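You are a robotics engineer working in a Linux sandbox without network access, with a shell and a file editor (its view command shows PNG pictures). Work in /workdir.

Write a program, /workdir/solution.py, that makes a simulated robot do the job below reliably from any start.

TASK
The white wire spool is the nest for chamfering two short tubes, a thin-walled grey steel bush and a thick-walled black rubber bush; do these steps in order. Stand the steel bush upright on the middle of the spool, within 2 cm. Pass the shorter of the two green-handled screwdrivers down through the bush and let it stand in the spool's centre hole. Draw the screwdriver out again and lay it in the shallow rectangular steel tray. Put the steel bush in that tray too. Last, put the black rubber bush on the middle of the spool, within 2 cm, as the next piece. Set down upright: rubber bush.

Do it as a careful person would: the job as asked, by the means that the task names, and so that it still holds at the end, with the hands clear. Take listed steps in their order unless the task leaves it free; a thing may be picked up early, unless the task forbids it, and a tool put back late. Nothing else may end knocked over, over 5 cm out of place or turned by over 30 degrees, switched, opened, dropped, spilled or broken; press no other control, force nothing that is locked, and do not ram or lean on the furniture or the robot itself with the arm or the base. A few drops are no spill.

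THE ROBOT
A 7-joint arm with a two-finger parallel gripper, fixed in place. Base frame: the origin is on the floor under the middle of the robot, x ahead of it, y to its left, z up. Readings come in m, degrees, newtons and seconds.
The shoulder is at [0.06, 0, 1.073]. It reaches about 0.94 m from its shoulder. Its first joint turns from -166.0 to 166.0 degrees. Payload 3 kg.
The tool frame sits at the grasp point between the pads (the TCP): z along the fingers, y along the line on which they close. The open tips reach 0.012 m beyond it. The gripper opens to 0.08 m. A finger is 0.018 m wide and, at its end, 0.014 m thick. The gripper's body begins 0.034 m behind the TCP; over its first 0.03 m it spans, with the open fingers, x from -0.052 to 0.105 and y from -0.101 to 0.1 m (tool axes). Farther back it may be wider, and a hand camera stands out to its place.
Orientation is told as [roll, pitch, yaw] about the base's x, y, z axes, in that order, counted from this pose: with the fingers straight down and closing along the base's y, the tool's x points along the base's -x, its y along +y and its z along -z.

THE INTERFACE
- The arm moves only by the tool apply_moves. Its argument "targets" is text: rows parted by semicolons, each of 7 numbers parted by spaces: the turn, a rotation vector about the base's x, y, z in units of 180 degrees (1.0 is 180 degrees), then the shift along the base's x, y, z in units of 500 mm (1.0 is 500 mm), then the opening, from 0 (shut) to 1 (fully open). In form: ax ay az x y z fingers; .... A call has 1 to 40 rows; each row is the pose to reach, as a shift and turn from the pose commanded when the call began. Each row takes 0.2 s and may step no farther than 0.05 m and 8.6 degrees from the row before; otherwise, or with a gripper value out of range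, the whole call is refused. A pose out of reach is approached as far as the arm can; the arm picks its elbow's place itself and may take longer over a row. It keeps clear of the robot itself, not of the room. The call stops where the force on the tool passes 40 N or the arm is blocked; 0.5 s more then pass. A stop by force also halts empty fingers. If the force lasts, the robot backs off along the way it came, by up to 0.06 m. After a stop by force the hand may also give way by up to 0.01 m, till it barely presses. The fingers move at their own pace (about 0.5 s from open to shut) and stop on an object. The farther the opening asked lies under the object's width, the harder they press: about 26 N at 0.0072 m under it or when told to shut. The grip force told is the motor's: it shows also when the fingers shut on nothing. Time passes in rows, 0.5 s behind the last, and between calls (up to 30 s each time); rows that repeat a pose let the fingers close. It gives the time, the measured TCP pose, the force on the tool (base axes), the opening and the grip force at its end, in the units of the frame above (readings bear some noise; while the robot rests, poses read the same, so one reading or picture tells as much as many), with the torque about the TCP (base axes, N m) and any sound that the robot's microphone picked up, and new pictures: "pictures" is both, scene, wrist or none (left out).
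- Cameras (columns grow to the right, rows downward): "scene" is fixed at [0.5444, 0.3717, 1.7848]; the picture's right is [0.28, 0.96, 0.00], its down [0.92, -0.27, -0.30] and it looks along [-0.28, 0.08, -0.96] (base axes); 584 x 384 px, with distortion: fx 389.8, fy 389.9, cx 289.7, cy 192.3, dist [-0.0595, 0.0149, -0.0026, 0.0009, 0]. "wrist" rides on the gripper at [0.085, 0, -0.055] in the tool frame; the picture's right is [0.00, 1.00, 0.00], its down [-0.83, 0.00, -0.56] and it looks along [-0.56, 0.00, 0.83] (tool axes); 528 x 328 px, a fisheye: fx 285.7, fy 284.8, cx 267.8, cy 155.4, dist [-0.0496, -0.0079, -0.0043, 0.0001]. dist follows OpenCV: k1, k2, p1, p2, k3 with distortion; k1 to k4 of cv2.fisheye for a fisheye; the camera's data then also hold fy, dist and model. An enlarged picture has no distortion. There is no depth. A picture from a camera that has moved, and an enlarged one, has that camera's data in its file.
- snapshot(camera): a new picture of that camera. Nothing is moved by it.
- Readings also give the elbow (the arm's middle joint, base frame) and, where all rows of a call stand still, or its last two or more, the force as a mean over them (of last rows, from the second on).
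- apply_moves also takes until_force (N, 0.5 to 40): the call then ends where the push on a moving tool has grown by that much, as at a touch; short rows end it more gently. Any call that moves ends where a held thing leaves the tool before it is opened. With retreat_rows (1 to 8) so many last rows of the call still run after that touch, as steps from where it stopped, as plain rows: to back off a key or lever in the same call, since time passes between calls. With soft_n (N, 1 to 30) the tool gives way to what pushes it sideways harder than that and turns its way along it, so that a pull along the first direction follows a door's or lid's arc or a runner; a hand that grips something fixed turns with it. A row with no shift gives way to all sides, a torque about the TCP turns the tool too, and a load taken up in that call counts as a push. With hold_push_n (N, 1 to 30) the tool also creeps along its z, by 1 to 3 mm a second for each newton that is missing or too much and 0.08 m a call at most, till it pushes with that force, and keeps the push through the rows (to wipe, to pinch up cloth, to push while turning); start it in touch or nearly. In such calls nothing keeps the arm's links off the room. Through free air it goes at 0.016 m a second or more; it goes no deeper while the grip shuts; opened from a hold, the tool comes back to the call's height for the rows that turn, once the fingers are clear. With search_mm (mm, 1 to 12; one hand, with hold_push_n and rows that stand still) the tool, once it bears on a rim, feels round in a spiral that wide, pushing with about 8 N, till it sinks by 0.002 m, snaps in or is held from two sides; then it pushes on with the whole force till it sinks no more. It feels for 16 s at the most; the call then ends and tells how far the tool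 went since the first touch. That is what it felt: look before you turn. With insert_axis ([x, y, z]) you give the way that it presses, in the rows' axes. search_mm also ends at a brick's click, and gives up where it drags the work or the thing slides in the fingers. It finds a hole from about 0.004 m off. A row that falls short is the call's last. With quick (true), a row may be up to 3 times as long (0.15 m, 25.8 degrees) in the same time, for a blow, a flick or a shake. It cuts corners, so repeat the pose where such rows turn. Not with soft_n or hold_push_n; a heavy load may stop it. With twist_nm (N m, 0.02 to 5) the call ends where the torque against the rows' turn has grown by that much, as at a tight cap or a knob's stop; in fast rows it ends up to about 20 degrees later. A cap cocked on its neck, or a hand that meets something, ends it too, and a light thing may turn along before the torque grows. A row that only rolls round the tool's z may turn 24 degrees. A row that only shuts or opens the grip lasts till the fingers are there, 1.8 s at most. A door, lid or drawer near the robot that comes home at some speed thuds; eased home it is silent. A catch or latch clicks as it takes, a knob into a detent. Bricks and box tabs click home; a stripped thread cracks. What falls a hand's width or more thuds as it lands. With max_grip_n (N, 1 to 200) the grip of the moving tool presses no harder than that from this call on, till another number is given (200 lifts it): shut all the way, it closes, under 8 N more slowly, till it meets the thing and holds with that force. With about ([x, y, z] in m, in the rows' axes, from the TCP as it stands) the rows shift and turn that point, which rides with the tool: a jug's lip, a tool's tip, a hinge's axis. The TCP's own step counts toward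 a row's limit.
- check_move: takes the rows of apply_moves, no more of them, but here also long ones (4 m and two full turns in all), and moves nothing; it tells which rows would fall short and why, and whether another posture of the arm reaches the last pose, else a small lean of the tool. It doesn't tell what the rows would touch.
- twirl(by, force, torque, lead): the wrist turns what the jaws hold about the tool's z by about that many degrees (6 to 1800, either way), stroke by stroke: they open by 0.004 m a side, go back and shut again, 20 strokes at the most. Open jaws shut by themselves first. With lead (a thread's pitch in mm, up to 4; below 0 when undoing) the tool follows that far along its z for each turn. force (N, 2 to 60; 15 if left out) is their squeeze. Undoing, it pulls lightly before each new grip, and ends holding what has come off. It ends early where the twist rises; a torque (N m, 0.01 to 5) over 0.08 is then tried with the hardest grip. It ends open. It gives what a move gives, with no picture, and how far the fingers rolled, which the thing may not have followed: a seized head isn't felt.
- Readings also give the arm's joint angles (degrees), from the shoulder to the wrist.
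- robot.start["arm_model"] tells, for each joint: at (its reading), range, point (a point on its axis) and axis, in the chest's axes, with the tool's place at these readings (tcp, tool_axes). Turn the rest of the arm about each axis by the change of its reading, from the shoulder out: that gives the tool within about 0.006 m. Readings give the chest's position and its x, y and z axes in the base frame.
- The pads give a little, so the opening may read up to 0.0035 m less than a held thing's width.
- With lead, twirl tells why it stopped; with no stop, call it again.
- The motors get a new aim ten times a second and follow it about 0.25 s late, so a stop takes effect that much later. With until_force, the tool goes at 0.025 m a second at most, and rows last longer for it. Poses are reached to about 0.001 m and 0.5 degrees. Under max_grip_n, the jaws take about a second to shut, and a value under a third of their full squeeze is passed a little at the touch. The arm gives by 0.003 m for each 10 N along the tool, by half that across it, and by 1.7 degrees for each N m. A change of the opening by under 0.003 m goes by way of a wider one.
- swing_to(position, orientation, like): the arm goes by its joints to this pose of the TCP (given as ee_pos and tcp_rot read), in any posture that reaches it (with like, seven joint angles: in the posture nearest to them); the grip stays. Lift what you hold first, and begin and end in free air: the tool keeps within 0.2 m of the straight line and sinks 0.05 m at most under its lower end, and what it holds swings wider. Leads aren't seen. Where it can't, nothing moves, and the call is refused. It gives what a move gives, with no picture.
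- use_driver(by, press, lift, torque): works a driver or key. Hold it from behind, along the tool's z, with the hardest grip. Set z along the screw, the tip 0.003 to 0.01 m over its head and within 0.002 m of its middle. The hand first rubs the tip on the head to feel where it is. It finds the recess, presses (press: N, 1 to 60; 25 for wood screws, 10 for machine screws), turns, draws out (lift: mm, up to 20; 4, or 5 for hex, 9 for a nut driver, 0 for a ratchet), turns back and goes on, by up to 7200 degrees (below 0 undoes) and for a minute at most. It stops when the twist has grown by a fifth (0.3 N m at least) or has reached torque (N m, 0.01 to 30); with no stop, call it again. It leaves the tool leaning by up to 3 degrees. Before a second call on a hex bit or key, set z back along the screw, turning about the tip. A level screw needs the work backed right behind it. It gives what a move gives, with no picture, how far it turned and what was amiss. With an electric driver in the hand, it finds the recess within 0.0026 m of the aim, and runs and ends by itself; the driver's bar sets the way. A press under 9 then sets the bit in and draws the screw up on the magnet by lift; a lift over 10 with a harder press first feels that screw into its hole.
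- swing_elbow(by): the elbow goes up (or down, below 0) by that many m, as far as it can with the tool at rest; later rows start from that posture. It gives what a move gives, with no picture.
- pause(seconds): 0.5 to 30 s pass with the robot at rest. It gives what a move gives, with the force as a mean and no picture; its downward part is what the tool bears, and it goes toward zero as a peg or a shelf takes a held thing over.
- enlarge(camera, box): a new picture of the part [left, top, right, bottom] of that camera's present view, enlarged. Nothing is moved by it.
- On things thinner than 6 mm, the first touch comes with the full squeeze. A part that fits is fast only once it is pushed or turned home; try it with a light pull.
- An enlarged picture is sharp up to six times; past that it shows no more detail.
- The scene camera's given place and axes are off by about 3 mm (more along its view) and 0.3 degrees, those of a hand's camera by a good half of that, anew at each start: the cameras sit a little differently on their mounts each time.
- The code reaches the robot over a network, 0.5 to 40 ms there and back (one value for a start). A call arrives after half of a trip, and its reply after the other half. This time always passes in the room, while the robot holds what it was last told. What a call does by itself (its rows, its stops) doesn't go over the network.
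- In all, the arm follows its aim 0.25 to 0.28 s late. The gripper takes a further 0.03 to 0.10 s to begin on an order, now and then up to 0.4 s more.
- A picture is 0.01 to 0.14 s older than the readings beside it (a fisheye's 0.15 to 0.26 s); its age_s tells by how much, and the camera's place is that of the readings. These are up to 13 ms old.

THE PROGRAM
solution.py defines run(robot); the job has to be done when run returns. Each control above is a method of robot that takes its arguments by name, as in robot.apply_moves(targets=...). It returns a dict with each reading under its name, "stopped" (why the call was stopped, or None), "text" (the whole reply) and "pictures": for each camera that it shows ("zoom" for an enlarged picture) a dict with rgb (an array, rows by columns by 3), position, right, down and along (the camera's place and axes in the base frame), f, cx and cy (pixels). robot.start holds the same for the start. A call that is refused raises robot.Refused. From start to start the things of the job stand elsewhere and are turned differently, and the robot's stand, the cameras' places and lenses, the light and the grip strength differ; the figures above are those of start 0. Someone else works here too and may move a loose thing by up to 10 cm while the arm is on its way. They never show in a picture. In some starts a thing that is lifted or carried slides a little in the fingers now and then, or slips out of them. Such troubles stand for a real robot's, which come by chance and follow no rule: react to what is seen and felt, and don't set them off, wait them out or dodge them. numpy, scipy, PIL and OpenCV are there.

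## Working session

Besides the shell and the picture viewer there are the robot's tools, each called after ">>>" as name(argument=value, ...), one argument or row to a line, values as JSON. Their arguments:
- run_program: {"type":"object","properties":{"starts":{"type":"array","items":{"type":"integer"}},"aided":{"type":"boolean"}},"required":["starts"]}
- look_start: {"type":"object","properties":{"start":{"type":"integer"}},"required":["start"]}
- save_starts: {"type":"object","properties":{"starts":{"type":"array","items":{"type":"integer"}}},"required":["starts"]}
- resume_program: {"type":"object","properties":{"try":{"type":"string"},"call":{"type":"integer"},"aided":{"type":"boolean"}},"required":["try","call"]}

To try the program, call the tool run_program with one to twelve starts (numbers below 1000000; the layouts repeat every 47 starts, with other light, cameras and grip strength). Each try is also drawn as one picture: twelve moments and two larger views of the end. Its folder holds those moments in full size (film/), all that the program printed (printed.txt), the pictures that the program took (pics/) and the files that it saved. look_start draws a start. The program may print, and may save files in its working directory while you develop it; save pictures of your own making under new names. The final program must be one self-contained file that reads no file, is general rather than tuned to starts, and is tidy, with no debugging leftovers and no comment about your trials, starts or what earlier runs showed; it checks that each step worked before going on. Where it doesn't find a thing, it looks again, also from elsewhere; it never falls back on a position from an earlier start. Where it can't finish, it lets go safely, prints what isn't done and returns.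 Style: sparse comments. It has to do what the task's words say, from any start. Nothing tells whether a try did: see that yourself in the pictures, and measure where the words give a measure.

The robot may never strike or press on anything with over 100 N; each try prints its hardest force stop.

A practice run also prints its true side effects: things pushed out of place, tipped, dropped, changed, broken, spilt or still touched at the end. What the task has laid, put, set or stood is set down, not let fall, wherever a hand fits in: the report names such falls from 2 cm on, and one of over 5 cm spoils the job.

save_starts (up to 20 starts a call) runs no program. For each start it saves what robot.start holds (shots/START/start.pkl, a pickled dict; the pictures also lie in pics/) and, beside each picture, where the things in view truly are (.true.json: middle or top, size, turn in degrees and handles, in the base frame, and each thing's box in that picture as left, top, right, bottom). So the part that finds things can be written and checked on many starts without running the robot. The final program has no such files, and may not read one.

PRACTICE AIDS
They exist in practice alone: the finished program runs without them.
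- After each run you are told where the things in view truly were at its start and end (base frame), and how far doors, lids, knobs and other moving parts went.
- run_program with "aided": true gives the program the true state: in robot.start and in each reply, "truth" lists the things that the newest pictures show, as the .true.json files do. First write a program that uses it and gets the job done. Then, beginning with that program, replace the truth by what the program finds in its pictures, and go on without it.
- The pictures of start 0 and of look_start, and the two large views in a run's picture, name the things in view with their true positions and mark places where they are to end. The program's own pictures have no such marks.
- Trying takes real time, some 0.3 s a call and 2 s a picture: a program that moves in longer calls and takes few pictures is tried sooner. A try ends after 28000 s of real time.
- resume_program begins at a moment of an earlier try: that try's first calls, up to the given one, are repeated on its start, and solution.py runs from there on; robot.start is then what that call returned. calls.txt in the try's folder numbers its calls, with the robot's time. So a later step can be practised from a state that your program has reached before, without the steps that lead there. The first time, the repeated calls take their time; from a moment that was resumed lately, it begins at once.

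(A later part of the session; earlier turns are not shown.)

```bash
cd /workdir && sed -n 1,420p src/d_job.py
```

```text
CLUTTER_TOP, TRAVEL_HEIGHT, SWING_HEIGHT = BENCH + 0.16, SPOOL_TOP + 0.015, BENCH + 0.30
WORST_COST, MOST_SETTLING = 14.0, 26
# Degrees by which the screwdriver is taken to have sagged in the fingers, attempt by attempt.
SAG_GUESSES = (0, 6, 12)


def stacked(poses):
    return np.array([pose.p for pose in poses]), np.array([pose.R for pose in poses])


def nearest(poses, pose):
    return min(poses, key=lambda other: np.linalg.norm(other.p - pose.p) + 0.1 * np.linalg.norm(other.R - pose.R))


class Planner:
    """Picks hand poses that are in reach and clear of things, and takes the arm to them."""

    def __init__(self, arm, eyes):
        self.arm, self.eyes, self.things, self.map = arm, eyes, eyes.things, eyes.map

    def solids(self, points, skip=None):
        """For each thing on the bench: its name, the points' level distance from it, and its top."""
        for name, thing in self.things.items():
            if name in (skip, self.arm.held):
                continue
            if name == 'spool':
                yield name, level_distance(points, thing.centre) - SPOOL_RADIUS, SPOOL_TOP
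            elif name == 'tray':
                yield name, np.abs(tray_distance(thing, points) + 0.004) - 0.004, TRAY_RIM
            elif name == 'driver':
                centres, radii = body_spheres(name, thing)
                gaps = level_distance(points[..., None, :], centres[::2]) - radii[::2]
                yield name, gaps.min(-1), (centres[:, 2] + radii).max()
            else:
                tube = BUSHES[name]
                yield name, level_distance(points, thing.centre) - tube.outer - 0.002, thing.centre[2] + tube.outer
        yield 'clutter', self.map.read(self.map.to_tall, points), CLUTTER_TOP

    def gaps(self, poses, shape, skip=None):
        """For each thing, how near the shape comes to it at each pose of the hand."""
        p, R = stacked(poses)
        points = p[:, None] + shape @ R.transpose(0, 2, 1)
        for name, distance, top in self.solids(points, skip):
            above = points[..., 2] - top
            gap = np.where((distance > 0) & (above > 0), np.hypot(distance, above), np.maximum(distance, above))
            yield name, gap.min(1)

    def crowding(self, poses, name, width):
        """Cost of the hand's nearness to things while it takes or leaves the named one."""
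        p, R = stacked(poses)
        cost = 1000 * np.maximum(0, BENCH + 0.008 - p[:, 2] - (R[:, 2] @ HAND_POINTS.T).min(1))
        for shape, near in ((finger_points(width), 0.012), (HAND_POINTS, 0.03)):
            for other, gap in self.gaps(poses, shape, name):
                cost += 1.5 * np.clip(1 - gap / near, 0, 1.3) ** 2
                cost += np.clip(-100 * gap, 0, 4) if other == 'clutter' else 2500 * np.maximum(0, 0.001 - gap)
        return cost

    def snagging(self, poses, name):
        """Cost of the fingers' closing on the loose wire as they take the thing."""
        p, R = stacked(poses)
        closing = unit(R[:, :, 1] * [1, 1, 0])
        x, y = (np.abs(way @ self.eyes.strands.T - np.sum(way * p, 1)[:, None])
                for way in (np.cross(UP, closing), closing))
        half = OPEN_WIDTH[name] / 2
        depth = np.minimum((0.02 - x) / 0.01, np.minimum(y - half + 0.014, half + 0.01 - y) / 0.005)
        return 7 * np.minimum(1, depth.max(1, initial=0))

    def hindrance(self, poses, name):
        return self.crowding(poses, name, OPEN_WIDTH[name]) + self.snagging(poses, name)

    def rate(self, poses, name, width=None):
        joints, cost = self.arm.kinematics.solve(poses + [raised(pose, 0.09) for pose in poses])
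        n, width = len(poses), OPEN_WIDTH[name] if width is None else width
        return joints[:n], np.maximum(cost[:n], cost[n:]) + self.crowding(poses, name, width)

    def best_drag(self, name, grasps):
        """The slide over its floor after which the thing is easiest to take, and the cost of both."""
        thing = self.things[name]
        shifts = np.vstack([length * heading(np.arange(0, 360, 20)) for length in (0.03, 0.06, 0.09)])
        centres, radii = body_spheres(name, thing)
        ways = centres + shifts[:, None, None] * np.linspace(0, 1, 7)[:, None, None]
        cost = 15 * np.linalg.norm(shifts, axis=1)
        for distance in [self.map.inward(ways) - 0.03] + [distance for _, distance, _ in self.solids(ways, name)]:
            room = (distance - radii).min(2)
            cost += 1000 * np.maximum(0, np.minimum(room[:, :1], 0.005) - room).max(1)
        if not upright(thing):
            cost += (1 if name == 'driver' else 4) * np.linalg.norm(np.cross(unit(shifts), thing.axis), axis=1)
        for i, shift in enumerate(shifts):
            cost[i] += self.hindrance([shifted(pose, shift) for pose in grasps], name).min() if cost[i] < 8 else np.inf
        return shifts[np.argmin(cost)], cost.min()

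    def ranked(self, joints, cost):
        order = np.argsort(cost + 0.25 * np.abs(joints - self.arm.joints).sum(1))
        order = [i for i in order if cost[i] < WORST_COST]
        if not order:
            raise Setback('no hand pose is both in reach and clear')
        return order

    def hand_shape(self):
        arm = self.arm
        load = [thing_hull(arm.held, arm.in_hand, 0.0)[::3]] if arm.held else []
        return np.vstack([HAND_POINTS, finger_points(max(arm.width, arm.opening)), *load])

    def route(self, goal, joints):
        """Poses along a straight way in joint space, raised until the hand and its load clear everything."""
        arm = self.arm
        start = arm.aim
        n = int(max(np.degrees(np.abs(joints - arm.joints).max()) / 4, np.linalg.norm(goal.p - start.p) / 0.022)) + 2
        if n <= 8:
            p, R = stacked([start] + between(start, goal, 0.02, 4))
        else:
            p, R = arm.kinematics.forward(np.linspace(arm.joints, joints, n))[:2]
            p += np.linspace(start.p - p[0], goal.p - p[-1], n)
            R[0], R[-1] = start.R, goal.R
        steps = np.arange(len(p))
        if arm.held:
            inward = np.clip(0.09 - self.map.inward(p), 0, 0.02 * np.minimum(steps, steps[::-1]))
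            p += inward[:, None] * self.map.edge.axis
        offsets = self.hand_shape() @ R.transpose(0, 2, 1)
        tops = np.full(offsets.shape[:2], TRAVEL_HEIGHT if level_distance(p, start.p).max() > 0.03 else BENCH + 0.015)
        for _, distance, top in self.solids(p[:, None] + offsets):
            tops = np.where(distance < 0.025, np.maximum(tops, top + 0.018), tops)
        needed = (tops - offsets[..., 2]).max(1)
        heights = (needed - 0.012 * np.maximum(0, np.abs(steps - steps[:, None]) - 1)).max(1)
        p[:, 2] = np.maximum(heights, np.linspace(start.p[2], goal.p[2], len(p)))
        corners = [start, *map(Pose, p, R), goal]
        return [pose for a, b in zip(corners, corners[1:]) if not (np.allclose(a.p, b.p) and np.allclose(a.R, b.R))
                for pose in between(a, b, 0.035)] or [goal]

    def reach(self, poses, joints, order, above=0.0):
        """Bring the hand `above` the first pose that the arm can get to, and return that pose."""
        arm = self.arm
        for i in order[:8] + order[8:40:4]:
            goal = raised(poses[i], above)
            way = self.route(goal, joints[i])
            if arm.can_follow(way + between(goal, poses[i])):
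                arm.go(way)
                return poses[i]
        arm.rise(max(0, SWING_HEIGHT - arm.aim.p[2]))
        for i in order[:8]:
            goal = raised(poses[i], above)
            high = Pose(at_height(goal.p, max(goal.p[2], SWING_HEIGHT)), goal.R)
            if arm.swing(high, joints[i]) and arm.can_follow(between(high, poses[i])):
                arm.move(goal)
                return poses[i]
        raise Setback('the arm found no way there')

    def face(self, name, target, distance, near=None, dislike=None):
        """Point the hand camera at the target, in a posture close to `near`; `dislike` rates sights and tool axes."""
        arm, poses, sights = self.arm, [], []
        for side in (-0.45, 0.45) if arm.held == 'driver' and name != 'tray' else (0,):
            ray = unit(CAMERA_ALONG + [0, side, 0] - 0.1 * CAMERA_DOWN)
            for R in (hand_axes(azimuth, tilt) for tilt in (0, 12, 24, 35, 45) for azimuth in range(0, 360, 15)):
                poses.append(Pose(target - R @ (CAMERA_PLACE + distance * ray), R))
                sights.append(R @ ray)
        sights = np.array(sights)
        joints, cost = arm.kinematics.solve(poses)
        cost = 0.5 * cost + np.abs(joints - (arm.joints if near is None else near)).sum(1)
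        for other, gap in self.gaps(poses, self.hand_shape()):
            cost += np.maximum(0, 0.025 - gap) * (150 if other == 'clutter' else 1500)
        if target[2] < SPOOL_TOP and 'spool' in self.things:
            passing = target + sights * (SPOOL_TOP - target[2]) / sights[:, 2:]
            cost += 150 * np.maximum(0, SPOOL_RADIUS + 0.025 - level_distance(passing, self.things['spool'].centre))
        if arm.held:
            cost += 40 * np.maximum(0, 0.06 - self.map.inward(stacked(poses)[0]))
        if dislike:
            cost += dislike(sights, stacked(poses)[1])
        self.reach(poses, joints, [i for i in np.argsort(cost) if np.isfinite(cost[i])])

    def park(self, side):
        """Draw the hand back from over the bench, to one side."""
        arm = self.arm
        azimuth = bearing(self.map.edge.axis) + side * 55
        poses = [Pose(arm.kinematics.shoulder + 0.34 * heading(azimuth) + 0.03 * UP, hand_axes(azimuth + turn, 0))
                 for turn in range(0, 360, 45)]
        joints, cost = arm.kinematics.solve(poses)
        self.reach(poses, joints, self.ranked(joints, cost))


def other_sight(sight):
    return lambda sights, _axes: 60 * np.maximum(0, sights @ sight - 0.86)


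def other_side(earlier):
    return lambda _sights, axes: sum(15 * np.maximum(0, axes[:, :, 1] @ R[:, 1] + 0.1) for R in earlier)


def from_above(sights, _axes):
    return 200 * (1 + sights[:, 2])


def finger_reach(R, width):
    """How far the fingers' lowest corner lies under the TCP."""
    return -(finger_points(width) @ R[2]).min()


def standing_tilt(axis):
    """The hand's tilt at which an axis in the hand points straight up."""
    return np.degrees(np.arctan2(axis[0], -axis[2]))


def lying_tilt(axis):
    return standing_tilt(axis) % 180 - 90


def tilt_range(floor):
    return (-68, 68) if floor == SPOOL_TOP else (-25, 45)


def can_stand(name, in_hand, floor):
    low, high = tilt_range(floor)
    return name in BUSHES and low - MOST_SETTLING < standing_tilt(in_hand.axis) < high + MOST_SETTLING


def settling_cost(name, axis):
    """Cost of letting a thing go with its axis like this; a bush is laid on its side only to be turned over."""
    pitch = np.degrees(np.arctan2(axis[2], np.hypot(*axis[:2])))
    if name == 'driver':
        return 0.25 * min(abs(pitch), 90 + pitch)
    if pitch > 90 - MOST_SETTLING:
        return 0.1 * (90 - pitch)
    return 4 + 0.1 * abs(pitch) if abs(pitch) < MOST_SETTLING else np.inf


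def half_height(name, axis):
    if name == 'driver':
        return GRIP_RADIUS
    return abs(axis[2]) * BUSHES[name].height / 2 + np.hypot(*axis[:2]) * BUSHES[name].outer


def resting_pose(name, in_hand, spot, floor, azimuth):
    """The hand's pose as the held thing, standing or lying as the grip allows, meets the floor at the spot."""
    standing = can_stand(name, in_hand, floor)
    tilt = standing_tilt(in_hand.axis) if standing else lying_tilt(in_hand.axis)
    R = hand_axes(azimuth, np.clip(tilt, *tilt_range(floor)))
    axis = R @ in_hand.axis
    if name == 'driver':
        spot = spot - axis * (BUTT + TIP) / 2
    elif standing:
        spot = spot + axis * (BUSHES[name].height + BUSHES[name].outer * np.hypot(*axis[:2])) / 2
    return Pose(at_height(spot, floor + half_height(name, axis)) - R @ in_hand.centre, R)


def grasps(name, thing, floor):
    """Ways to take the thing, in groups that leave it sitting alike in the hand, each with its own cost."""
    width = OPEN_WIDTH[name]
    if name in BUSHES and upright(thing):
        for tilt in (0, 12, 24, 35, 45, -15, -25):
            axes = [hand_axes(azimuth, tilt) for azimuth in range(0, 360, 15)]
            z = floor + finger_reach(axes[0], width) + (0.005 if name == 'rubber' else 0.003)
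            yield [Pose(at_height(thing.centre, z), R) for R in axes], np.full(len(axes), abs(tilt) / 60)
        return
    radius = GRIP_RADIUS if name == 'driver' else BUSHES[name].outer
    leans = np.array([0, 20, 25, 30, 35, 40, 45, -20, -45] if name == 'driver' else [0, 35, 45, -25])
    level = unit(np.cross(thing.axis, UP + 1e-4))
    sides = heading(np.arange(0, 360, 10))[:, :2] @ [level, np.cross(thing.axis, level)]
    for lean in np.radians([*leans, *leans + 180]):
        poses, bias = [], []
        overhang = max(0, 0.012 * abs(np.cos(lean)) + 0.009 * abs(np.sin(lean)) + 0.0025 - radius)
        for y in sides:
            normal = np.cross(thing.axis, y)
            R = np.column_stack([np.cos(lean) * thing.axis - np.sin(lean) * normal, y,
                                 np.sin(lean) * thing.axis + np.cos(lean) * normal])
            if abs(y[2]) < 0.2 and R[2, 2] < -0.38:
                p = thing.centre - overhang * normal * np.sign(np.cos(lean))
                poses.append(Pose(at_height(p, max(p[2], floor + finger_reach(R, width) + 0.002)), R))
                bias.append(max(0, 22 * abs(y[2]) - 0.8) * (0.3 if upright(thing) else 1))
        if poses:
            yield poses, np.array(bias)


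class Job:
    """Works out from what it sees which step is due, and does it."""

    def __init__(self, robot):
        self.arm = Arm(robot)
        self.eyes = Eyes(robot, self.arm)
        self.plan = Planner(self.arm, self.eyes)
        self.things = self.eyes.things
        self.set_down, self.fresh = set(), set()
        self.driver_stood = False
        self.failures = self.detours = self.drags = 0

    # Finding things

    def search(self, names):
        """Look all over the bench: with the scene camera while the arm keeps aside, then with the hand camera."""
        eyes, plan = self.eyes, self.plan
        first = np.sign(np.cross(eyes.map.edge.axis, self.arm.pose.p - self.arm.kinematics.shoulder)[2]) or 1
        for side in (first, -first):
            with suppress(Setback):
                plan.park(side)
            view = eyes.shoot('scene')
            names = eyes.survey(view, names)
            eyes.map.add(view, self.things)
            if not names:
                return
        along = np.cross(UP, eyes.map.edge.axis)
        sweep = [(u, 0.1) for u in np.linspace(0.62, -0.62, 6)] + [(u, 0.33) for u in np.linspace(-0.38, 0.38, 4)]
        for u, v in sweep:
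            target = eyes.map.edge.centre + u * along + v * eyes.map.edge.axis
            with suppress(Setback):
                plan.face(None, target, 0.32)
            view = eyes.shoot()
            names = [name for name in names if not eyes.find(name, view, target, 0.22)]
            if not names:
                return
        raise Lost(' and '.join(f'the {NAMES[name]}' for name in names) + ' could not be found')

    def survey(self):
        eyes = self.eyes
        missing = eyes.survey(eyes.first_view, list(NAMES))
        hidden = eyes.map.add(eyes.first_view, self.things)
        self.arm.come_round_mast()
        if missing or hidden > 0.004:
            self.search(missing)

    def look(self, name, near=None, dislike=None):
        """Find the thing afresh with the hand camera, from elsewhere too if need be; return the view that shows it."""
        eyes, misses = self.eyes, 0
        for _ in range(12):
            target = self.things[name].centre
            self.plan.face(name, target, 0.30 if name == 'tray' or misses % 3 == 2 else 0.19, near, dislike)
            view = eyes.shoot()
            on_spool = name != 'spool' and level_distance(target, self.things['spool'].centre) < SPOOL_RADIUS
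            if on_spool and eyes.find('spool', view, target, 0.15):
                self.fresh.add('spool')
            if eyes.find(name, view, self.things[name].centre, 0.3 if misses % 3 == 2 else 0.16):
                if level_distance(self.things[name].centre, target) < 0.035:
                    self.fresh.add(name)
                    return view
                dislike = None
                continue
            dislike, near, misses = other_sight(unit(target - view.eye)), None, misses + 1
            if misses % 3 == 0:
                if self.arm.held:
                    self.put(self.on_bench, None)
                self.search([name])
        raise Lost(f'the {NAMES[name]} could not be made out')

    def gauge(self):
        """Look at the spool from three sides, to learn how the hand camera sits."""
        for _ in range(2):
            sightings = []
            for _ in range(3):
                view = self.look('spool', dislike=other_side([R for _, _, R in sightings]))
                sightings.append((self.things['spool'].centre, view, self.arm.pose.R))
            centre = self.eyes.learn_mount(sightings)
            if centre is not None:
                self.things['spool'] = Thing(at_height(centre, SPOOL_TOP), UP)
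                return

    # Where a held thing may go: hand poses, and a cost for each

    def on_spool(self, name, in_hand):
        if not can_stand(name, in_hand, SPOOL_TOP):
            return [], 0.0
        middle = self.things['spool'].centre
        return [resting_pose(name, in_hand, middle, SPOOL_TOP, azimuth) for azimuth in range(0, 360, 15)], 0.0

    def in_hole(self, _name, in_hand):
        tilt = standing_tilt(-in_hand.axis)
        if not -80 < tilt < -15:
            return [], 0.0
        tip = at_height(self.things['steel'].centre, BENCH)
        axes = [hand_axes(azimuth, tilt) for azimuth in range(0, 360, 10)]
        return [Pose(tip - R @ (in_hand.centre + TIP * in_hand.axis), R) for R in axes], min(abs(tilt + 51) / 12, 2)

    def in_tray(self, name, in_hand):
        tray, poses, bias = self.things['tray'], [], []
        others = np.vstack([body_spheres(other, self.things[other])[0] for other in LOOSE if other != name])
        if name == 'driver':
            turns = np.array([0, 25, 50, 130, 155, 180, 205, 230, 310, 335])
            spots = [(u, v) for u in (-0.025, 0, 0.025) for v in (-0.025, 0, 0.025)]
        elif can_stand(name, in_hand, TRAY_FLOOR):
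            turns = np.arange(0, 360, 45)
            spots = [(u, v) for u in np.linspace(-0.072, 0.072, 5) for v in (-0.037, 0, 0.037)]
        else:
            return [], 0.0
        for u, v in spots:
            spot = tray.centre + u * tray.axis + v * np.cross(UP, tray.axis)
            for azimuth in bearing(tray.axis) + turns:
                pose = resting_pose(name, in_hand, spot, TRAY_FLOOR, azimuth)
                centres, radii = body_spheres(name, to_room(pose, in_hand))
                rim = -(tray_distance(tray, centres) + radii).max()
                apart = level_distance(centres[:, None], others).min()
                if rim > 0.014 and apart > 0.035:
                    poses.append(pose)
                    bias.append(max(0, 1 - rim / 0.035) + 2 * max(0, 1 - apart / 0.065))
        return poses, np.array(bias)

    def on_bench(self, name, in_hand):
        """Clear places on the bench, from which the thing is easily taken up again."""
        bench, near = self.eyes.map, self.things[name].centre if self.arm.held is None else self.arm.pose.p
        spots = at_height(near, BENCH) + box_points((-0.28, 0.28), (-0.28, 0.28), (0, 0), 0.04)[::2]
        ways = heading(np.arange(0, 360, 30))
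        spots, ways = np.repeat(spots, len(ways), 0), np.tile(ways, (len(spots), 1))
        body = spots[:, None] + ways[:, None] * np.linspace(-0.06, 0.06, 5)[:, None] * (name == 'driver')
        room = np.minimum(bench.inward(body) - 0.02, bench.read(bench.to_used, body) + 0.015)
        for other, distance, _ in self.plan.solids(body, name):
            room = np.minimum(room, tray_distance(self.things['tray'], body) if other == 'tray' else distance)
        outward = unit((spots - self.arm.kinematics.shoulder) * [1, 1, 0])
        bias = 40 * np.maximum(0, 0.07 - room.min(1)) + 3 * level_distance(spots, near)
        bias += np.abs(np.sum(ways * outward, 1) - 0.4)
        bias += 8 * np.maximum(0, WIRE_REACH - 0.08 - level_distance(spots, self.things['spool'].centre))
        chosen = [i for i in np.argsort(bias)[:60] if room[i].min() > 0.03]
        if not chosen:
            return [], 0.0
        places = list(zip(spots[chosen], bearing(ways[chosen])))
        tilt, turn = 40 if name == 'driver' else 0, 180 if in_hand.axis[0] < 0 else 0
        later = [Pose(spot + 0.018 * UP, hand_axes(azimuth, tilt)) for spot, azimuth in places]
        poses = [resting_pose(name, in_hand, spot, BENCH, azimuth + turn) for spot, azimuth in places]
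        return poses, bias[chosen] + self.plan.rate(later, name)[1]

    def rate_places(self, name, in_hand, placings):
        poses, bias = placings(name, in_hand)
        if not poses:
            return poses, None, np.array([np.inf])
```

```bash
cd /workdir && sed -n 421,900p src/d_job.py
```

```text
        joints, cost = self.plan.rate(poses, name)
        return poses, joints, cost + bias + settling_cost(name, poses[0].R @ in_hand.axis)

    # Handling

    def rate_grasps(self, name, placings):
        thing, poses, bias = self.things[name], [], []
        floor = floor_under(self.things, thing.centre)
        for group, cost in grasps(name, thing, floor if thing.centre[2] > floor else BENCH):
            poses += group
            bias += [*cost + self.rate_places(name, to_tool(group[0], thing), placings)[2].min()]
        joints, cost = self.plan.rate(poses, name)
        return poses, joints, cost + bias + self.plan.snagging(poses, name), min(bias)

    def choose_grasps(self, name, placings):
        """Grasps fit for the place, or, where those are all awkward, for setting the thing on the bench first."""
        poses, joints, cost, best = self.rate_grasps(name, placings)
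        if cost.min() < min(best + 4.5 + 2 * self.detours, WORST_COST):
            return poses, joints, cost
        return self.rate_grasps(name, self.on_bench)[:3]

    def drag_clear(self, name, grasps):
        """Where other things hinder every grasp, slide the thing into the open under the shut fingertips."""
        arm, plan, (centre, axis) = self.arm, self.plan, self.things[name]
        hindrance = plan.hindrance(grasps, name).min()
        if hindrance < 5 or self.on_the_spool(name):
            return False
        shift, later = plan.best_drag(name, grasps[::len(grasps) // 60 + 1])
        rise = half_height(name, axis)
        axes = [hand_axes(azimuth, tilt) for tilt in (0, 12, 24) for azimuth in range(0, 360, 15)]
        presses = [Pose(centre + rise * UP - 0.012 * R[:, 2], R) for R in axes]
        joints, cost = plan.rate(presses, name, 0.0)
        cost = np.maximum(cost, plan.rate([shifted(pose, shift) for pose in presses], name, 0.0)[1])
        if later + cost.min() / 2 + self.drags > hindrance or cost.min() > WORST_COST:
            return False
        self.drags, arm.opening = self.drags + 1, 0.0
        press = plan.reach(presses, joints, plan.ranked(joints, cost + np.repeat([0, 1.5, 3], 24)), 0.04)
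        arm.settle(raised(press, 0.025))
        if arm.lower(press.p[2] - 0.008, press.p[2] + 0.008):
            arm.drag(shift)
            self.things[name] = Thing(centre + shift, axis)
        arm.rise(0.04, 0.005)
        return True

    def line_up(self, name, placings):
        """Bring the open hand over the thing as it now lies, and return the pose in which to take it."""
        arm, plan, eyes = self.arm, self.plan, self.eyes
        unseen = 0
        for _ in range(8):
            arm.opening, eyes.strands = OPEN_WIDTH[name], NO_POINTS
            _, joints, cost = self.choose_grasps(name, placings)
            eyes.note_wire(name, self.look(name, joints[np.argmin(cost + 0.25 * np.abs(joints - arm.joints).sum(1))]))
            if np.any(level_distance(eyes.strands, self.things[name].centre) < 0.045):
                plan.face(name, self.things[name].centre, 0.17, dislike=from_above)
                eyes.note_wire(name, eyes.shoot())
            poses, joints, cost = self.choose_grasps(name, placings)
            eyes.origins[name] = self.things[name].centre
            if self.drag_clear(name, [poses[i] for i in np.flatnonzero(np.isfinite(cost))] or poses):
                continue
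            grasp = plan.reach(poses, joints, plan.ranked(joints, cost), 0.05)
            before = self.things[name]
            if eyes.find(name, eyes.shoot(), before.centre, 0.03):
                shift = (self.things[name].centre - before.centre) * [1, 1, 0]
                if np.linalg.norm(shift) < 0.007 and self.things[name].axis @ before.axis > 0.97:
                    return shifted(grasp, shift)
            self.things[name], unseen = before, unseen + 1
            if unseen > 2:
                return grasp
        raise Setback(f'the {NAMES[name]} could not be got at')

    def pick(self, name, placings):
        arm = self.arm
        self.set_down.discard(name)
        grasp = self.line_up(name, placings)
        arm.settle(raised(grasp, 0.035))
        if arm.lower(grasp.p[2], grasp.p[2] + 0.004, 4.0) and arm.pose.p[2] > grasp.p[2] + 0.003:
            raise Setback(f'the hand met something above the {NAMES[name]}')
        arm.grip(name, self.things[name])
        self.fresh.discard(name)
        if name == 'driver' and upright(self.things[name]):
            arm.rise(0.12, 0.006)
            self.eyes.check_grip(self.eyes.shoot())
        else:
            arm.rise(0.04, 0.01)

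    def carry(self, placings, above):
        arm = self.arm
        poses, joints, cost = self.rate_places(arm.held, arm.in_hand, placings)
        if not poses:
            raise Setback(f'there is no place for the {NAMES[arm.held]}')
        return self.plan.reach(poses, joints, self.plan.ranked(joints, cost), above)

    def let_go(self):
        arm = self.arm
        name = arm.held
        arm.rise(0.0007)
        self.things[name] = to_room(arm.pose, arm.in_hand)
        arm.open(OPEN_WIDTH[name])
        self.failures = 0

    def put(self, placings, target):
        arm, eyes = self.arm, self.eyes
        name = arm.held
        for attempt in range(2):
            place = self.carry(placings, 0.05)
            view = eyes.shoot()
            eyes.check_grip(view)
            if target is None or eyes.still_there(target, view) or attempt:
                break
            self.look(target)
        place = nearest(placings(name, arm.in_hand)[0] or [place], place)
        arm.settle(raised(place, 0.04))
        if not arm.lower(place.p[2] - 0.012, place.p[2] + 0.014, 6.0 if name == 'driver' else 3.0):
            raise Setback(f'nothing bore the {NAMES[name]} where it was to be set down')
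        if arm.pose.p[2] > place.p[2] + (0.016 if target else 0.035):
            raise Setback(f'the {NAMES[name]} met something on its way down')
        self.let_go()
        self.set_down.add(name)
        arm.rise(0.06)
        self.look(name)

    def feel_through(self, place):
        """Lower the screwdriver, feeling round for the bore where its handle catches; True once it is down."""
        arm, z = self.arm, place.p[2]
        touched = arm.lower(z - 0.012, z + 0.082)
        for turn in (0, 60, -60, 120, -120, 180):
            if not (touched and z + 0.011 < arm.pose.p[2] < z + 0.03):
                break
            arm.rise(0.004)
            arm.settle(Pose(at_height(place.p + 0.003 * heading(bearing(place.R[:, 0]) + turn), arm.aim.p[2]), place.R))
            touched = arm.lower(z - 0.012, z + 0.082)
        return touched and arm.pose.p[2] < z + 0.011

    def stand_driver(self):
        """Pass the held screwdriver through the bush; let go of it only once it is felt and seen to be in."""
        arm, eyes = self.arm, self.eyes
        place = self.carry(self.in_hole, 0.10)
        eyes.check_grip(eyes.shoot())
        sag = Rotation.from_euler('y', -SAG_GUESSES[self.failures], degrees=True)
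        sagged = Thing(arm.in_hand.centre, sag.apply(arm.in_hand.axis))
        place = nearest(self.in_hole('driver', sagged)[0] or [place], place)
        arm.settle(raised(place, 0.09))
        if not self.feel_through(place) or (eyes.collar(eyes.shoot()) or COLLAR) > COLLAR - 0.01:
            arm.move(raised(place, 0.10), 0.006)
            raise Setback('the screwdriver did not go through the bush into the hole')
        arm.in_hand = sagged
        self.let_go()
        arm.move(shifted(arm.aim, -0.055 * arm.aim.R[:, 2]), 0.01)
        arm.wait(2.0)
        seen = eyes.find('driver', eyes.shoot(), self.things['driver'].centre, 0.03)
        if not (seen and upright(self.things['driver'])):
            self.look('driver')
        self.driver_stood = upright(self.things['driver']) and self.on_the_spool('driver')

    # What is done and what is due

    def on_the_spool(self, name):
        centre = self.things[name].centre
        return name != self.arm.held and centre[2] > SPOOL_TOP and floor_under(self.things, centre) == SPOOL_TOP

    def nested(self, name, within):
        thing = self.things[name]
        return (name in self.set_down and self.on_the_spool(name) and top_up(thing)
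                and level_distance(thing.centre, self.things['spool'].centre) < within)

    def stowed(self, name):
        centres, _ = body_spheres(name, self.things[name])
        return (name in self.set_down and (name == 'driver' or top_up(self.things[name]))
                and tray_distance(self.things['tray'], centres).max() < 0 and centres[:, 2].max() < TRAY_RIM)

    def steps_left(self):
        steel_nested = self.driver_stood or self.nested('steel', 0.006)
        steps = [(steel_nested, 'steel', self.on_spool, 'spool', 'stand the steel bush on the spool'),
                 (self.driver_stood, 'driver', self.in_hole, 'spool', 'stand the screwdriver in the spool'),
                 (self.stowed('driver'), 'driver', self.in_tray, 'tray', 'lay the screwdriver in the tray'),
                 (self.stowed('steel'), 'steel', self.in_tray, 'tray', 'put the steel bush in the tray'),
                 (self.nested('rubber', 0.010), 'rubber', self.on_spool, 'spool', 'stand the rubber bush on the spool')]
        return [Step(*step) for done, *step in steps if not done]

    def advance(self, step):
        """Take the next action toward the step."""
        arm = self.arm
        in_the_way = [name for name in LOOSE
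                      if step.placings == self.on_spool and name != step.name and self.on_the_spool(name)]
        if arm.held and (arm.held != step.name or in_the_way or self.failures >= len(SAG_GUESSES)
                         or self.rate_places(arm.held, arm.in_hand, step.placings)[2].min() >= WORST_COST):
            self.detours += 1
            self.put(self.on_bench, None)
        elif step.target not in self.fresh:
            self.look('steel' if step.placings == self.in_hole else step.target)
            self.fresh.add(step.target)
        elif in_the_way:
            self.pick(in_the_way[0], self.on_bench)
        elif not arm.held:
            self.pick(step.name, step.placings)
        elif step.placings == self.in_hole:
            self.stand_driver()
        else:
            self.put(step.placings, step.target)

    def recover(self, trouble):
        arm = self.arm
        print(f'{trouble}; trying again')
        self.failures += 1
        self.fresh.clear()
        if isinstance(trouble, Slip):
            centre, axis = to_room(arm.pose, arm.in_hand)
            axis = heading(bearing(axis)) if trouble.name == 'driver' else axis
            self.things[trouble.name] = Thing(at_height(centre, floor_under(self.things, centre) + 0.012), axis)
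            self.eyes.glimpse, self.failures = None, 0
        if arm.aim.p[2] < SWING_HEIGHT:
            arm.follow(between(arm.aim, raised(arm.aim, 0.05), 0.01))
        if isinstance(trouble, Slip):
            arm.open(OPEN_WIDTH[trouble.name])
            self.look(trouble.name)
            if self.on_the_spool('steel'):
                self.look('steel')

    def work(self):
        self.survey()
        trouble, gauged, reviewed = None, False, False
        for _ in range(90):
            try:
                if trouble:
                    last, trouble = trouble, None
                    self.recover(last)
                if not gauged:
                    gauged = True
                    self.gauge()
                steps = self.steps_left()
                if steps:
                    reviewed = False
                    self.advance(steps[0])
                elif reviewed:
                    return
                else:
                    for name in ('tray', 'driver', 'steel'):
                        self.look(name)
                    reviewed = True
            except (Setback, self.arm.robot.Refused) as error:
                if self.failures > 9:
                    raise Lost(error) from error
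                trouble = error

    def leave(self):
        """Set down whatever is still held, and lift the hand clear."""
        arm = self.arm
        troubles = Setback, Lost, arm.robot.Refused
        if arm.held:
            with suppress(*troubles):
                self.put(self.on_bench, None)
        if arm.held:
            with suppress(*troubles):
                arm.lower(BENCH, BENCH + 0.04)
        with suppress(*troubles):
            arm.open(max(arm.width, 0.05))
            arm.follow(between(arm.aim, raised(arm.aim, 0.10), 0.02))


def run(robot):
    job = Job(robot)
    try:
        job.work()
    except Exception as error:
        print(f'Giving up: {error}.')
    job.leave()
    if len(job.things) < len(NAMES):
        print('Not done: the job could not be begun.')
    else:
        for step in job.steps_left():
            print(f'Not done: {step.words}.')
```

>>> run_program(
  starts=[294,295,296,297,298,299,300,301,302,303,304,305],
  aided=false,
)

```text
start 294: the program ran to its end; ended at 356 s after 278 calls; force stops 0; side effects: none; picture: runs/022_start294/film.png
truly, at the start (base frame, m): steel bush middle [0.247, 0.579, 0.77], turned -50.0 degrees; winding wire spool middle [0.32, 0.424, 0.787], turned 1.0 degrees; short screwdriver middle [0.211, 0.677, 0.77], turned -24.0 degrees; parts tray top [0.602, 0.58, 0.764], turned -35.0 degrees; hard rubber bush middle [0.544, 0.381, 0.773], turned -120.0 degrees; winding wire middle [0.239, 0.357, 0.757]
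truly, at the end (base frame, m): steel bush middle [0.597, 0.629, 0.774], turned 140.0 degrees; winding wire spool middle [0.32, 0.424, 0.787], turned 1.0 degrees; short screwdriver middle [0.607, 0.579, 0.774], turned -10.0 degrees; parts tray top [0.602, 0.58, 0.764], turned -35.0 degrees; hard rubber bush middle [0.319, 0.423, 0.828], turned -88.0 degrees; parts tray middle [0.602, 0.58, 0.772], turned -35.0 degrees; slot insulating paper middle [0.716, 0.699, 0.76], its own corners [[0.758, 0.72, 0.76], [0.685, 0.736, 0.76], [0.673, 0.677, 0.76], [0.746, 0.662, 0.76]], 100% lying open; finned motor housing middle [0.691, 0.853, 0.827], turned 135.0 degrees; plastic tub middle [0.75, 0.453, 0.803], turned 135.0 degrees; leather wallet middle [0.806, 0.647, 0.774], turned 121.0 degrees; thin screwdriver middle [0.491, 0.882, 0.766], turned -98.0 degrees; hexagonal pot middle [0.444, 0.96, 0.78], turned 141.0 degrees
truly, parts that move: combination pliers handle turns from 0 (shut) to 32 (open) degrees: 0 at the start, 0 to 0 on the way, 0 at the end
the screwdriver did not go through the bush into the hole; trying again
the short screwdriver slipped out of the fingers; trying again

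start 295: the program ran to its end; ended at 310 s after 232 calls; force stops 0; side effects: none; picture: runs/022_start295/film.png
truly, at the start (base frame, m): steel bush middle [0.589, 0.284, 0.77], turned -113.0 degrees; winding wire spool middle [0.52, 0.089, 0.788], turned 54.0 degrees; short screwdriver middle [0.499, 0.358, 0.77], turned 173.0 degrees; parts tray top [0.864, 0.122, 0.764], turned 90.0 degrees; hard rubber bush middle [0.512, -0.122, 0.773], turned -125.0 degrees; winding wire middle [0.561, 0.063, 0.766]
truly, at the end (base frame, m): steel bush middle [0.863, 0.158, 0.774], turned 87.0 degrees; winding wire spool middle [0.52, 0.089, 0.788], turned 54.0 degrees; short screwdriver middle [0.862, 0.095, 0.774], turned -41.0 degrees; parts tray top [0.864, 0.122, 0.764], turned 90.0 degrees; hard rubber bush middle [0.519, 0.09, 0.829], turned -90.0 degrees; parts tray middle [0.864, 0.122, 0.772], turned 90.0 degrees; finned motor housing middle [1.092, 0.165, 0.827], turned 90.0 degrees; slot insulating paper middle [1.0, 0.038, 0.76], its own corners [[1.046, 0.023, 0.76], [1.005, 0.086, 0.76], [0.954, 0.053, 0.76], [0.995, -0.009, 0.76]], 100% lying open; thin screwdriver middle [0.971, 0.326, 0.766], turned -143.0 degrees; leather wallet middle [1.028, -0.062, 0.774], turned 76.0 degrees; hexagonal pot middle [0.993, 0.415, 0.78], turned 96.0 degrees; plastic tub middle [0.85, -0.16, 0.803], turned 90.0 degrees; winding wire middle [0.561, 0.063, 0.766]; combination pliers handle middle [0.919, 0.508, 0.767], turned to 0.0 degrees (shut 0.0, open 32.0); combination pliers middle [0.901, 0.514, 0.767], turned -144.0 degrees; old fan top cover middle [1.153, 0.418, 0.817], turned 90.0 degrees
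truly, parts that move: combination pliers handle turns from 0 (shut) to 32 (open) degrees: 0 at the start, 0 to 0 on the way, 0 at the end
the screwdriver did not go through the bush into the hole; trying again
the screwdriver did not go through the bush into the hole; trying again
the rubber bush slipped out of the fingers; trying again

start 296: the program ran to its end; ended at 238 s after 183 calls; force stops 0; side effects: none; picture: runs/022_start296/film.png
truly, at the start (base frame, m): steel bush middle [0.583, 0.46, 0.77], turned 169.0 degrees; winding wire spool middle [0.589, 0.23, 0.788], turned 116.0 degrees; short screwdriver middle [0.46, 0.459, 0.77], turned -54.0 degrees; parts tray top [0.771, 0.046, 0.764], turned 89.0 degrees; hard rubber bush middle [0.582, 0.069, 0.773], turned -132.0 degrees; winding wire middle [0.649, 0.249, 0.766]
truly, at the end (base frame, m): steel bush middle [0.74, 0.079, 0.774], turned 44.0 degrees; winding wire spool middle [0.589, 0.23, 0.788], turned 116.0 degrees; short screwdriver middle [0.774, 0.045, 0.774], turned -116.0 degrees; parts tray top [0.771, 0.046, 0.764], turned 89.0 degrees; hard rubber bush middle [0.588, 0.232, 0.829], turned -74.0 degrees; parts tray middle [0.771, 0.046, 0.772], turned 89.0 degrees; winding wire middle [0.649, 0.249, 0.766]; slot insulating paper middle [0.95, -0.012, 0.76], its own corners [[0.996, -0.027, 0.76], [0.955, 0.036, 0.76], [0.904, 0.003, 0.76], [0.945, -0.06, 0.76]], 100% lying open; finned motor housing middle [1.042, 0.115, 0.827], turned 90.0 degrees; thin screwdriver middle [0.921, 0.276, 0.766], turned -143.0 degrees; plastic tub middle [0.8, -0.21, 0.803], turned 90.0 degrees; leather wallet middle [0.978, -0.112, 0.774], turned 76.0 degrees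; hexagonal pot middle [0.943, 0.365, 0.78], turned 96.0 degrees; combination pliers handle middle [0.87, 0.457, 0.767], turned to 0.0 degrees (shut 0.0, open 32.0)
truly, parts that move: combination pliers handle turns from 0 (shut) to 32 (open) degrees: 0 at the start, 0 to 0 on the way, 0 at the end; tare key slides from 0 (shut) to 2 (open) mm: -0 at the start, -0 to -0 on the way, -0 at the end

start 297: the program ran to its end; ended at 331 s after 235 calls; force stops 0; side effects: none; picture: runs/022_start297/film.png
truly, at the start (base frame, m): steel bush middle [0.198, 0.754, 0.77], turned -63.0 degrees; winding wire spool middle [0.154, 0.602, 0.787], turned -143.0 degrees; short screwdriver middle [-0.008, 0.761, 0.77], turned -86.0 degrees; parts tray top [0.387, 0.699, 0.764], turned 113.0 degrees; hard rubber bush middle [0.313, 0.433, 0.773], turned -106.0 degrees
truly, at the end (base frame, m): steel bush middle [0.446, 0.679, 0.774], turned -150.0 degrees; winding wire spool middle [0.154, 0.602, 0.787], turned -143.0 degrees; short screwdriver middle [0.396, 0.698, 0.774], turned 88.0 degrees; parts tray top [0.387, 0.699, 0.764], turned 113.0 degrees; hard rubber bush middle [0.149, 0.596, 0.828], turned 123.0 degrees; parts tray middle [0.387, 0.699, 0.772], turned 113.0 degrees; slot insulating paper middle [0.645, 0.769, 0.76], its own corners [[0.688, 0.791, 0.76], [0.614, 0.806, 0.76], [0.602, 0.748, 0.76], [0.675, 0.732, 0.76]], 100% lying open; leather wallet middle [0.736, 0.718, 0.774], turned 121.0 degrees; finned motor housing middle [0.62, 0.924, 0.827], turned 135.0 degrees; winding wire middle [0.181, 0.707, 0.776]; thin screwdriver middle [0.421, 0.952, 0.766], turned -98.0 degrees; burnt fan stator middle [0.905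, 0.665, 0.837], turned 155.0 degrees
truly, parts that move: combination pliers handle turns from 0 (shut) to 32 (open) degrees: 0 at the start, 0 to 0 on the way, 0 at the end; tare key slides from 0 (shut) to 2 (open) mm: -0 at the start, -0 to -0 on the way, -0 at the end
the rubber bush slipped out of the fingers; trying again

start 298: the program ran to its end; ended at 304 s after 225 calls; force stops 0; side effects: none; picture: runs/022_start298/film.png
truly, at the start (base frame, m): steel bush middle [0.421, 0.318, 0.77], turned 148.0 degrees; winding wire spool middle [0.585, 0.337, 0.788], turned 116.0 degrees; short screwdriver middle [0.474, 0.564, 0.77], turned 168.0 degrees; parts tray top [0.76, 0.057, 0.764], turned -170.0 degrees; hard rubber bush middle [0.55, 0.082, 0.773], turned -24.0 degrees; winding wire middle [0.618, 0.365, 0.767]
truly, at the end (base frame, m): steel bush middle [0.79, 0.095, 0.774], turned 109.0 degrees; winding wire spool middle [0.585, 0.338, 0.788], turned 118.0 degrees; short screwdriver middle [0.791, 0.031, 0.774], turned -13.0 degrees; parts tray top [0.76, 0.057, 0.764], turned -170.0 degrees; hard rubber bush middle [0.584, 0.337, 0.829], turned -8.0 degrees; parts tray middle [0.76, 0.057, 0.772], turned -170.0 degrees; slot insulating paper middle [0.95, 0.088, 0.76], its own corners [[0.996, 0.073, 0.76], [0.955, 0.136, 0.76], [0.904, 0.103, 0.76], [0.945, 0.04, 0.76]], 100% lying open; plastic tub middle [0.8, -0.11, 0.803], turned 90.0 degrees; finned motor housing middle [1.042, 0.215, 0.827], turned 90.0 degrees; leather wallet middle [0.978, -0.012, 0.774], turned 76.0 degrees; winding wire middle [0.618, 0.366, 0.767]; thin screwdriver middle [0.921, 0.376, 0.766], turned -143.0 degrees; burnt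 fan stator middle [1.06, -0.17, 0.837], turned 110.0 degrees; hexagonal pot middle [0.943, 0.465, 0.78], turned 96.0 degrees; burnt fan bottom cover middle [1.06, -0.17, 0.778], turned 110.0 degrees
truly, parts that move: combination pliers handle turns from 0 (shut) to 32 (open) degrees: 0 at the start, 0 to 0 on the way, 0 at the end; tare key slides from 0 (shut) to 2 (open) mm: -0 at the start, -0 to -0 on the way, -0 at the end
the steel bush slipped out of the fingers; trying again

start 299: the program ran to its end; ended at 595 s after 458 calls; force stops 0; side effects: none; picture: runs/022_start299/film.png
truly, at the start (base frame, m): steel bush middle [0.057, 0.875, 0.77], turned 179.0 degrees; winding wire spool middle [0.326, 0.486, 0.787], turned -137.0 degrees; short screwdriver middle [0.026, 0.738, 0.77], turned 19.0 degrees; parts tray top [0.505, 0.723, 0.764], turned -3.0 degrees; hard rubber bush middle [0.559, 0.486, 0.773], turned 5.0 degrees; winding wire middle [0.344, 0.594, 0.776]
truly, at the end (base frame, m): steel bush middle [0.539, 0.69, 0.774], turned 7.0 degrees; winding wire spool middle [0.326, 0.486, 0.787], turned -137.0 degrees; short screwdriver middle [0.505, 0.726, 0.774], turned 23.0 degrees; parts tray top [0.505, 0.723, 0.764], turned -3.0 degrees; hard rubber bush middle [0.326, 0.486, 0.828], turned 19.0 degrees; parts tray middle [0.505, 0.723, 0.772], turned -3.0 degrees; winding wire middle [0.34, 0.59, 0.774]; plastic tub middle [0.714, 0.559, 0.803], turned 135.0 degrees; slot insulating paper middle [0.68, 0.805, 0.76], its own corners [[0.723, 0.826, 0.76], [0.65, 0.842, 0.76], [0.637, 0.783, 0.76], [0.711, 0.768, 0.76]], 100% lying open; leather wallet middle [0.771, 0.753, 0.774], turned 121.0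 degrees; finned motor housing middle [0.655, 0.959, 0.827], turned 135.0 degrees; thin screwdriver middle [0.456, 0.988, 0.766], turned -98.0 degrees
truly, parts that move: combination pliers handle turns from 0 (shut) to 32 (open) degrees: 0 at the start, 0 to 0 on the way, 0 at the end; tare key slides from 0 (shut) to 2 (open) mm: -0 at the start, -0 to -0 on the way, -0 at the end
the steel bush slipped out of the fingers; trying again
the steel bush slipped out of the fingers; trying again
the steel bush slipped out of the fingers; trying again
the steel bush slipped out of the fingers; trying again

start 300: the program ran to its end; ended at 278 s after 204 calls; force stops 0; side effects: none; picture: runs/022_start300/film.png
truly, at the start (base frame, m): steel bush middle [0.173, 0.556, 0.77], turned -173.0 degrees; winding wire spool middle [0.359, 0.541, 0.787], turned 23.0 degrees; short screwdriver middle [0.299, 0.663, 0.77], turned -132.0 degrees; parts tray top [0.573, 0.672, 0.764], turned 147.0 degrees; hard rubber bush middle [0.433, 0.468, 0.773], turned -56.0 degrees; winding wire middle [0.271, 0.578, 0.794]
truly, at the end (base frame, m): steel bush middle [0.54, 0.696, 0.774], turned -26.0 degrees; winding wire spool middle [0.359, 0.541, 0.787], turned 23.0 degrees; short screwdriver middle [0.594, 0.661, 0.774], turned 17.0 degrees; parts tray top [0.573, 0.672, 0.764], turned 147.0 degrees; hard rubber bush middle [0.359, 0.542, 0.828], turned -40.0 degrees; parts tray middle [0.573, 0.672, 0.772], turned 147.0 degrees; plastic tub middle [0.75, 0.523, 0.803], turned 135.0 degrees; slot insulating paper middle [0.716, 0.769, 0.76], its own corners [[0.758, 0.791, 0.76], [0.685, 0.806, 0.76], [0.673, 0.748, 0.76], [0.746,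 0.732, 0.76]], 100% lying open; leather wallet middle [0.806, 0.718, 0.774], turned 121.0 degrees; finned motor housing middle [0.691, 0.924, 0.827], turned 135.0 degrees; winding wire middle [0.271, 0.578, 0.794]; thin screwdriver middle [0.491, 0.952, 0.766], turned -98.0 degrees; burnt fan stator middle [0.976, 0.665, 0.837], turned 155.0 degrees
truly, parts that move: combination pliers handle turns from 0 (shut) to 32 (open) degrees: 0 at the start, 0 to 0 on the way, 0 at the end

start 301: the program ran to its end; ended at 291 s after 203 calls; force stops 0; side effects: none; picture: runs/022_start301/film.png
truly, at the start (base frame, m): steel bush middle [0.509, 0.52, 0.77], turned -43.0 degrees; winding wire spool middle [0.207, 0.647, 0.787], turned 169.0 degrees; short screwdriver middle [0.31, 0.523, 0.77], turned -50.0 degrees; parts tray top [0.598, 0.684, 0.764], turned 137.0 degrees; hard rubber bush middle [0.495, 0.284, 0.773], turned -36.0 degrees; winding wire middle [0.336, 0.693, 0.775]; parts tray middle [0.598, 0.684, 0.772], turned 137.0 degrees
truly, at the end (base frame, m): steel bush middle [0.571, 0.709, 0.774], turned 80.0 degrees; winding wire spool middle [0.207, 0.647, 0.787], turned 169.0 degrees; short screwdriver middle [0.616, 0.668, 0.774], turned 8.0 degrees; parts tray top [0.598, 0.684, 0.764], turned 137.0 degrees; hard rubber bush middle [0.208, 0.647, 0.828], turned -9.0 degrees; parts tray middle [0.598, 0.684, 0.772], turned 137.0 degrees; winding wire middle [0.336, 0.693, 0.775]; slot insulating paper middle [0.751, 0.734, 0.76], its own corners [[0.794, 0.756, 0.76], [0.72, 0.771, 0.76], [0.708, 0.712, 0.76], [0.781, 0.697, 0.76]], 100% lying open; finned motor housing middle [0.726, 0.888, 0.827],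 turned 135.0 degrees; thin screwdriver middle [0.527, 0.917, 0.766], turned -98.0 degrees; plastic tub middle [0.785, 0.488, 0.803], turned 135.0 degrees; leather wallet middle [0.842, 0.683, 0.774], turned 121.0 degrees; hexagonal pot middle [0.479, 0.996, 0.78], turned 141.0 degrees; combination pliers handle middle [0.362, 1.009, 0.767], turned to 0.0 degrees (shut 0.0, open 32.0)
truly, parts that move: combination pliers handle turns from 0 (shut) to 32 (open) degrees: 0 at the start, 0 to 0 on the way, 0 at the end

start 302: the program ran to its end; ended at 251 s after 178 calls; force stops 0; side effects: none; picture: runs/022_start302/film.png
truly, at the start (base frame, m): steel bush middle [0.277, 0.697, 0.77], turned 155.0 degrees; winding wire spool middle [0.378, 0.422, 0.787], turned -155.0 degrees; short screwdriver middle [0.157, 0.619, 0.77], turned -94.0 degrees; parts tray top [0.596, 0.647, 0.764], turned -65.0 degrees; hard rubber bush middle [0.368, 0.564, 0.773], turned 102.0 degrees; winding wire middle [0.438, 0.52, 0.776]
truly, at the end (base frame, m): steel bush middle [0.626, 0.58, 0.774], turned 32.0 degrees; winding wire spool middle [0.378, 0.422, 0.787], turned -155.0 degrees; short screwdriver middle [0.586, 0.668, 0.774], turned 66.0 degrees; parts tray top [0.596, 0.647, 0.764], turned -65.0 degrees; hard rubber bush middle [0.377, 0.424, 0.828], turned 86.0 degrees; parts tray middle [0.596, 0.647, 0.772], turned -65.0 degrees; winding wire middle [0.438, 0.52, 0.776]; plastic tub middle [0.785, 0.488, 0.803], turned 135.0 degrees; slot insulating paper middle [0.751, 0.734, 0.76], its own corners [[0.794, 0.756, 0.76], [0.72, 0.771, 0.76], [0.708, 0.712, 0.76], [0.781, 0.697, 0.76]], 100% lying open; leather wallet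 middle [0.842, 0.683, 0.774], turned 121.0 degrees; finned motor housing middle [0.726, 0.888, 0.827], turned 135.0 degrees
truly, parts that move: combination pliers handle turns from 0 (shut) to 32 (open) degrees: 0 at the start, 0 to 0 on the way, 0 at the end

start 303: the program ran to its end; ended at 265 s after 202 calls; force stops 0; side effects: none; picture: runs/022_start303/film.png
truly, at the start (base frame, m): steel bush middle [0.263, 0.519, 0.77], turned 145.0 degrees; winding wire spool middle [0.382, 0.538, 0.789], turned 131.0 degrees; short screwdriver middle [0.144, 0.723, 0.77], turned 7.0 degrees; parts tray top [0.53, 0.672, 0.764], turned 135.0 degrees; hard rubber bush middle [0.276, 0.457, 0.773], turned -94.0 degrees; winding wire middle [0.39, 0.565, 0.768]
truly, at the end (base frame, m): steel bush middle [0.533, 0.618, 0.774], turned -168.0 degrees; winding wire spool middle [0.382, 0.538, 0.789], turned 131.0 degrees; short screwdriver middle [0.551, 0.651, 0.774], turned -20.0 degrees; parts tray top [0.53, 0.672, 0.764], turned 135.0 degrees; hard rubber bush middle [0.382, 0.539, 0.829], turned -110.0 degrees; parts tray middle [0.53, 0.672, 0.772], turned 135.0 degrees; winding wire middle [0.391, 0.565, 0.768]; plastic tub middle [0.714, 0.559, 0.803], turned 135.0 degrees; slot insulating paper middle [0.68, 0.805, 0.76], its own corners [[0.723, 0.826, 0.76], [0.65, 0.842, 0.76], [0.637, 0.783, 0.76], [0.711, 0.768, 0.76]], 100% lying open; leather wallet middle [0.771, 0.753, 0.774], turned 121.0 degrees; finned motor housing middle [0.655, 0.959, 0.827], turned 135.0 degrees
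truly, parts that move: combination pliers handle turns from 0 (shut) to 32 (open) degrees: 0 at the start, 0 to 0 on the way, 0 at the end
the short screwdriver slipped out of the fingers; trying again

start 304: the program ran to its end; ended at 244 s after 186 calls; force stops 0; side effects: none; picture: runs/022_start304/film.png
truly, at the start (base frame, m): steel bush middle [0.137, 0.573, 0.77], turned 95.0 degrees; winding wire spool middle [0.312, 0.509, 0.788], turned 66.0 degrees; short screwdriver middle [0.076, 0.542, 0.77], turned -37.0 degrees; parts tray top [0.499, 0.62, 0.764], turned -48.0 degrees; hard rubber bush middle [0.363, 0.328, 0.773], turned 4.0 degrees
truly, at the end (base frame, m): steel bush middle [0.505, 0.67, 0.774], turned -102.0 degrees; winding wire spool middle [0.312, 0.509, 0.788], turned 66.0 degrees; short screwdriver middle [0.502, 0.615, 0.774], turned -23.0 degrees; parts tray top [0.499, 0.62, 0.764], turned -48.0 degrees; hard rubber bush middle [0.311, 0.509, 0.829], turned 33.0 degrees; parts tray middle [0.499, 0.62, 0.772], turned -48.0 degrees; slot insulating paper middle [0.609, 0.734, 0.76], its own corners [[0.652, 0.756, 0.76], [0.579, 0.771, 0.76], [0.567, 0.712, 0.76], [0.64, 0.697, 0.76]], 100% lying open; finned motor housing middle [0.585, 0.888, 0.827], turned 135.0 degrees; leather wallet middle [0.7, 0.683, 0.774], turned 121.0 degrees; plastic tub middle [0.643, 0.488, 0.803], turned 135.0 degrees; winding wire middle [0.35, 0.498, 0.765]; thin screwdriver middle [0.385, 0.917, 0.766], turned -98.0 degrees; burnt fan stator middle [0.87, 0.629, 0.837], turned 155.0 degrees; hexagonal pot middle [0.338, 0.996, 0.78], turned 141.0 degrees; burnt fan bottom cover middle [0.87, 0.629, 0.778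], turned 155.0 degrees
truly, parts that move: combination pliers handle turns from 0 (shut) to 32 (open) degrees: 0 at the start, 0 to 0 on the way, 0 at the end

start 305: the program ran to its end; ended at 395 s after 293 calls; force stops 0; side effects: spare bushes tipped; picture: runs/022_start305/film.png
truly, at the start (base frame, m): steel bush middle [0.247, 0.513, 0.77], turned -57.0 degrees; winding wire spool middle [0.079, 0.629, 0.787], turned -171.0 degrees; short screwdriver middle [-0.003, 0.747, 0.77], turned -160.0 degrees; parts tray top [0.429, 0.661, 0.764], turned 173.0 degrees; hard rubber bush middle [0.332, 0.395, 0.773], turned -105.0 degrees
truly, at the end (base frame, m): steel bush middle [0.461, 0.621, 0.774], turned 178.0 degrees; winding wire spool middle [0.079, 0.629, 0.787], turned -171.0 degrees; short screwdriver middle [0.429, 0.663, 0.774], turned 19.0 degrees; parts tray top [0.429, 0.661, 0.764], turned 173.0 degrees; hard rubber bush middle [0.068, 0.632, 0.828], turned 65.0 degrees; parts tray middle [0.429, 0.661, 0.772], turned 173.0 degrees; slot insulating paper middle [0.609, 0.734, 0.76], its own corners [[0.652, 0.756, 0.76], [0.579, 0.771, 0.76], [0.567, 0.712, 0.76], [0.64, 0.697, 0.76]], 100% lying open; plastic tub middle [0.643, 0.488, 0.803], turned 135.0 degrees; finned motor housing middle [0.585, 0.888, 0.827], turned 135.0 degrees; leather wallet middle [0.7, 0.683, 0.774], turned 121.0 degrees; winding wire middle [0.162, 0.71, 0.776]; thin screwdriver middle [0.385, 0.917, 0.766], turned -98.0 degrees; hexagonal pot middle [0.338, 0.996, 0.78], turned 141.0 degrees
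truly, parts that move: combination pliers handle turns from 0 (shut) to 32 (open) degrees: 0 at the start, 0 to 0 on the way, 0 at the end; tare key slides from 0 (shut) to 2 (open) mm: -0 at the start, -0 to -0 on the way, -0 at the end
nothing bore the short screwdriver where it was to be set down; trying again
the short screwdriver slipped out of the fingers; trying again
the rubber bush slipped out of the fingers; trying again
```

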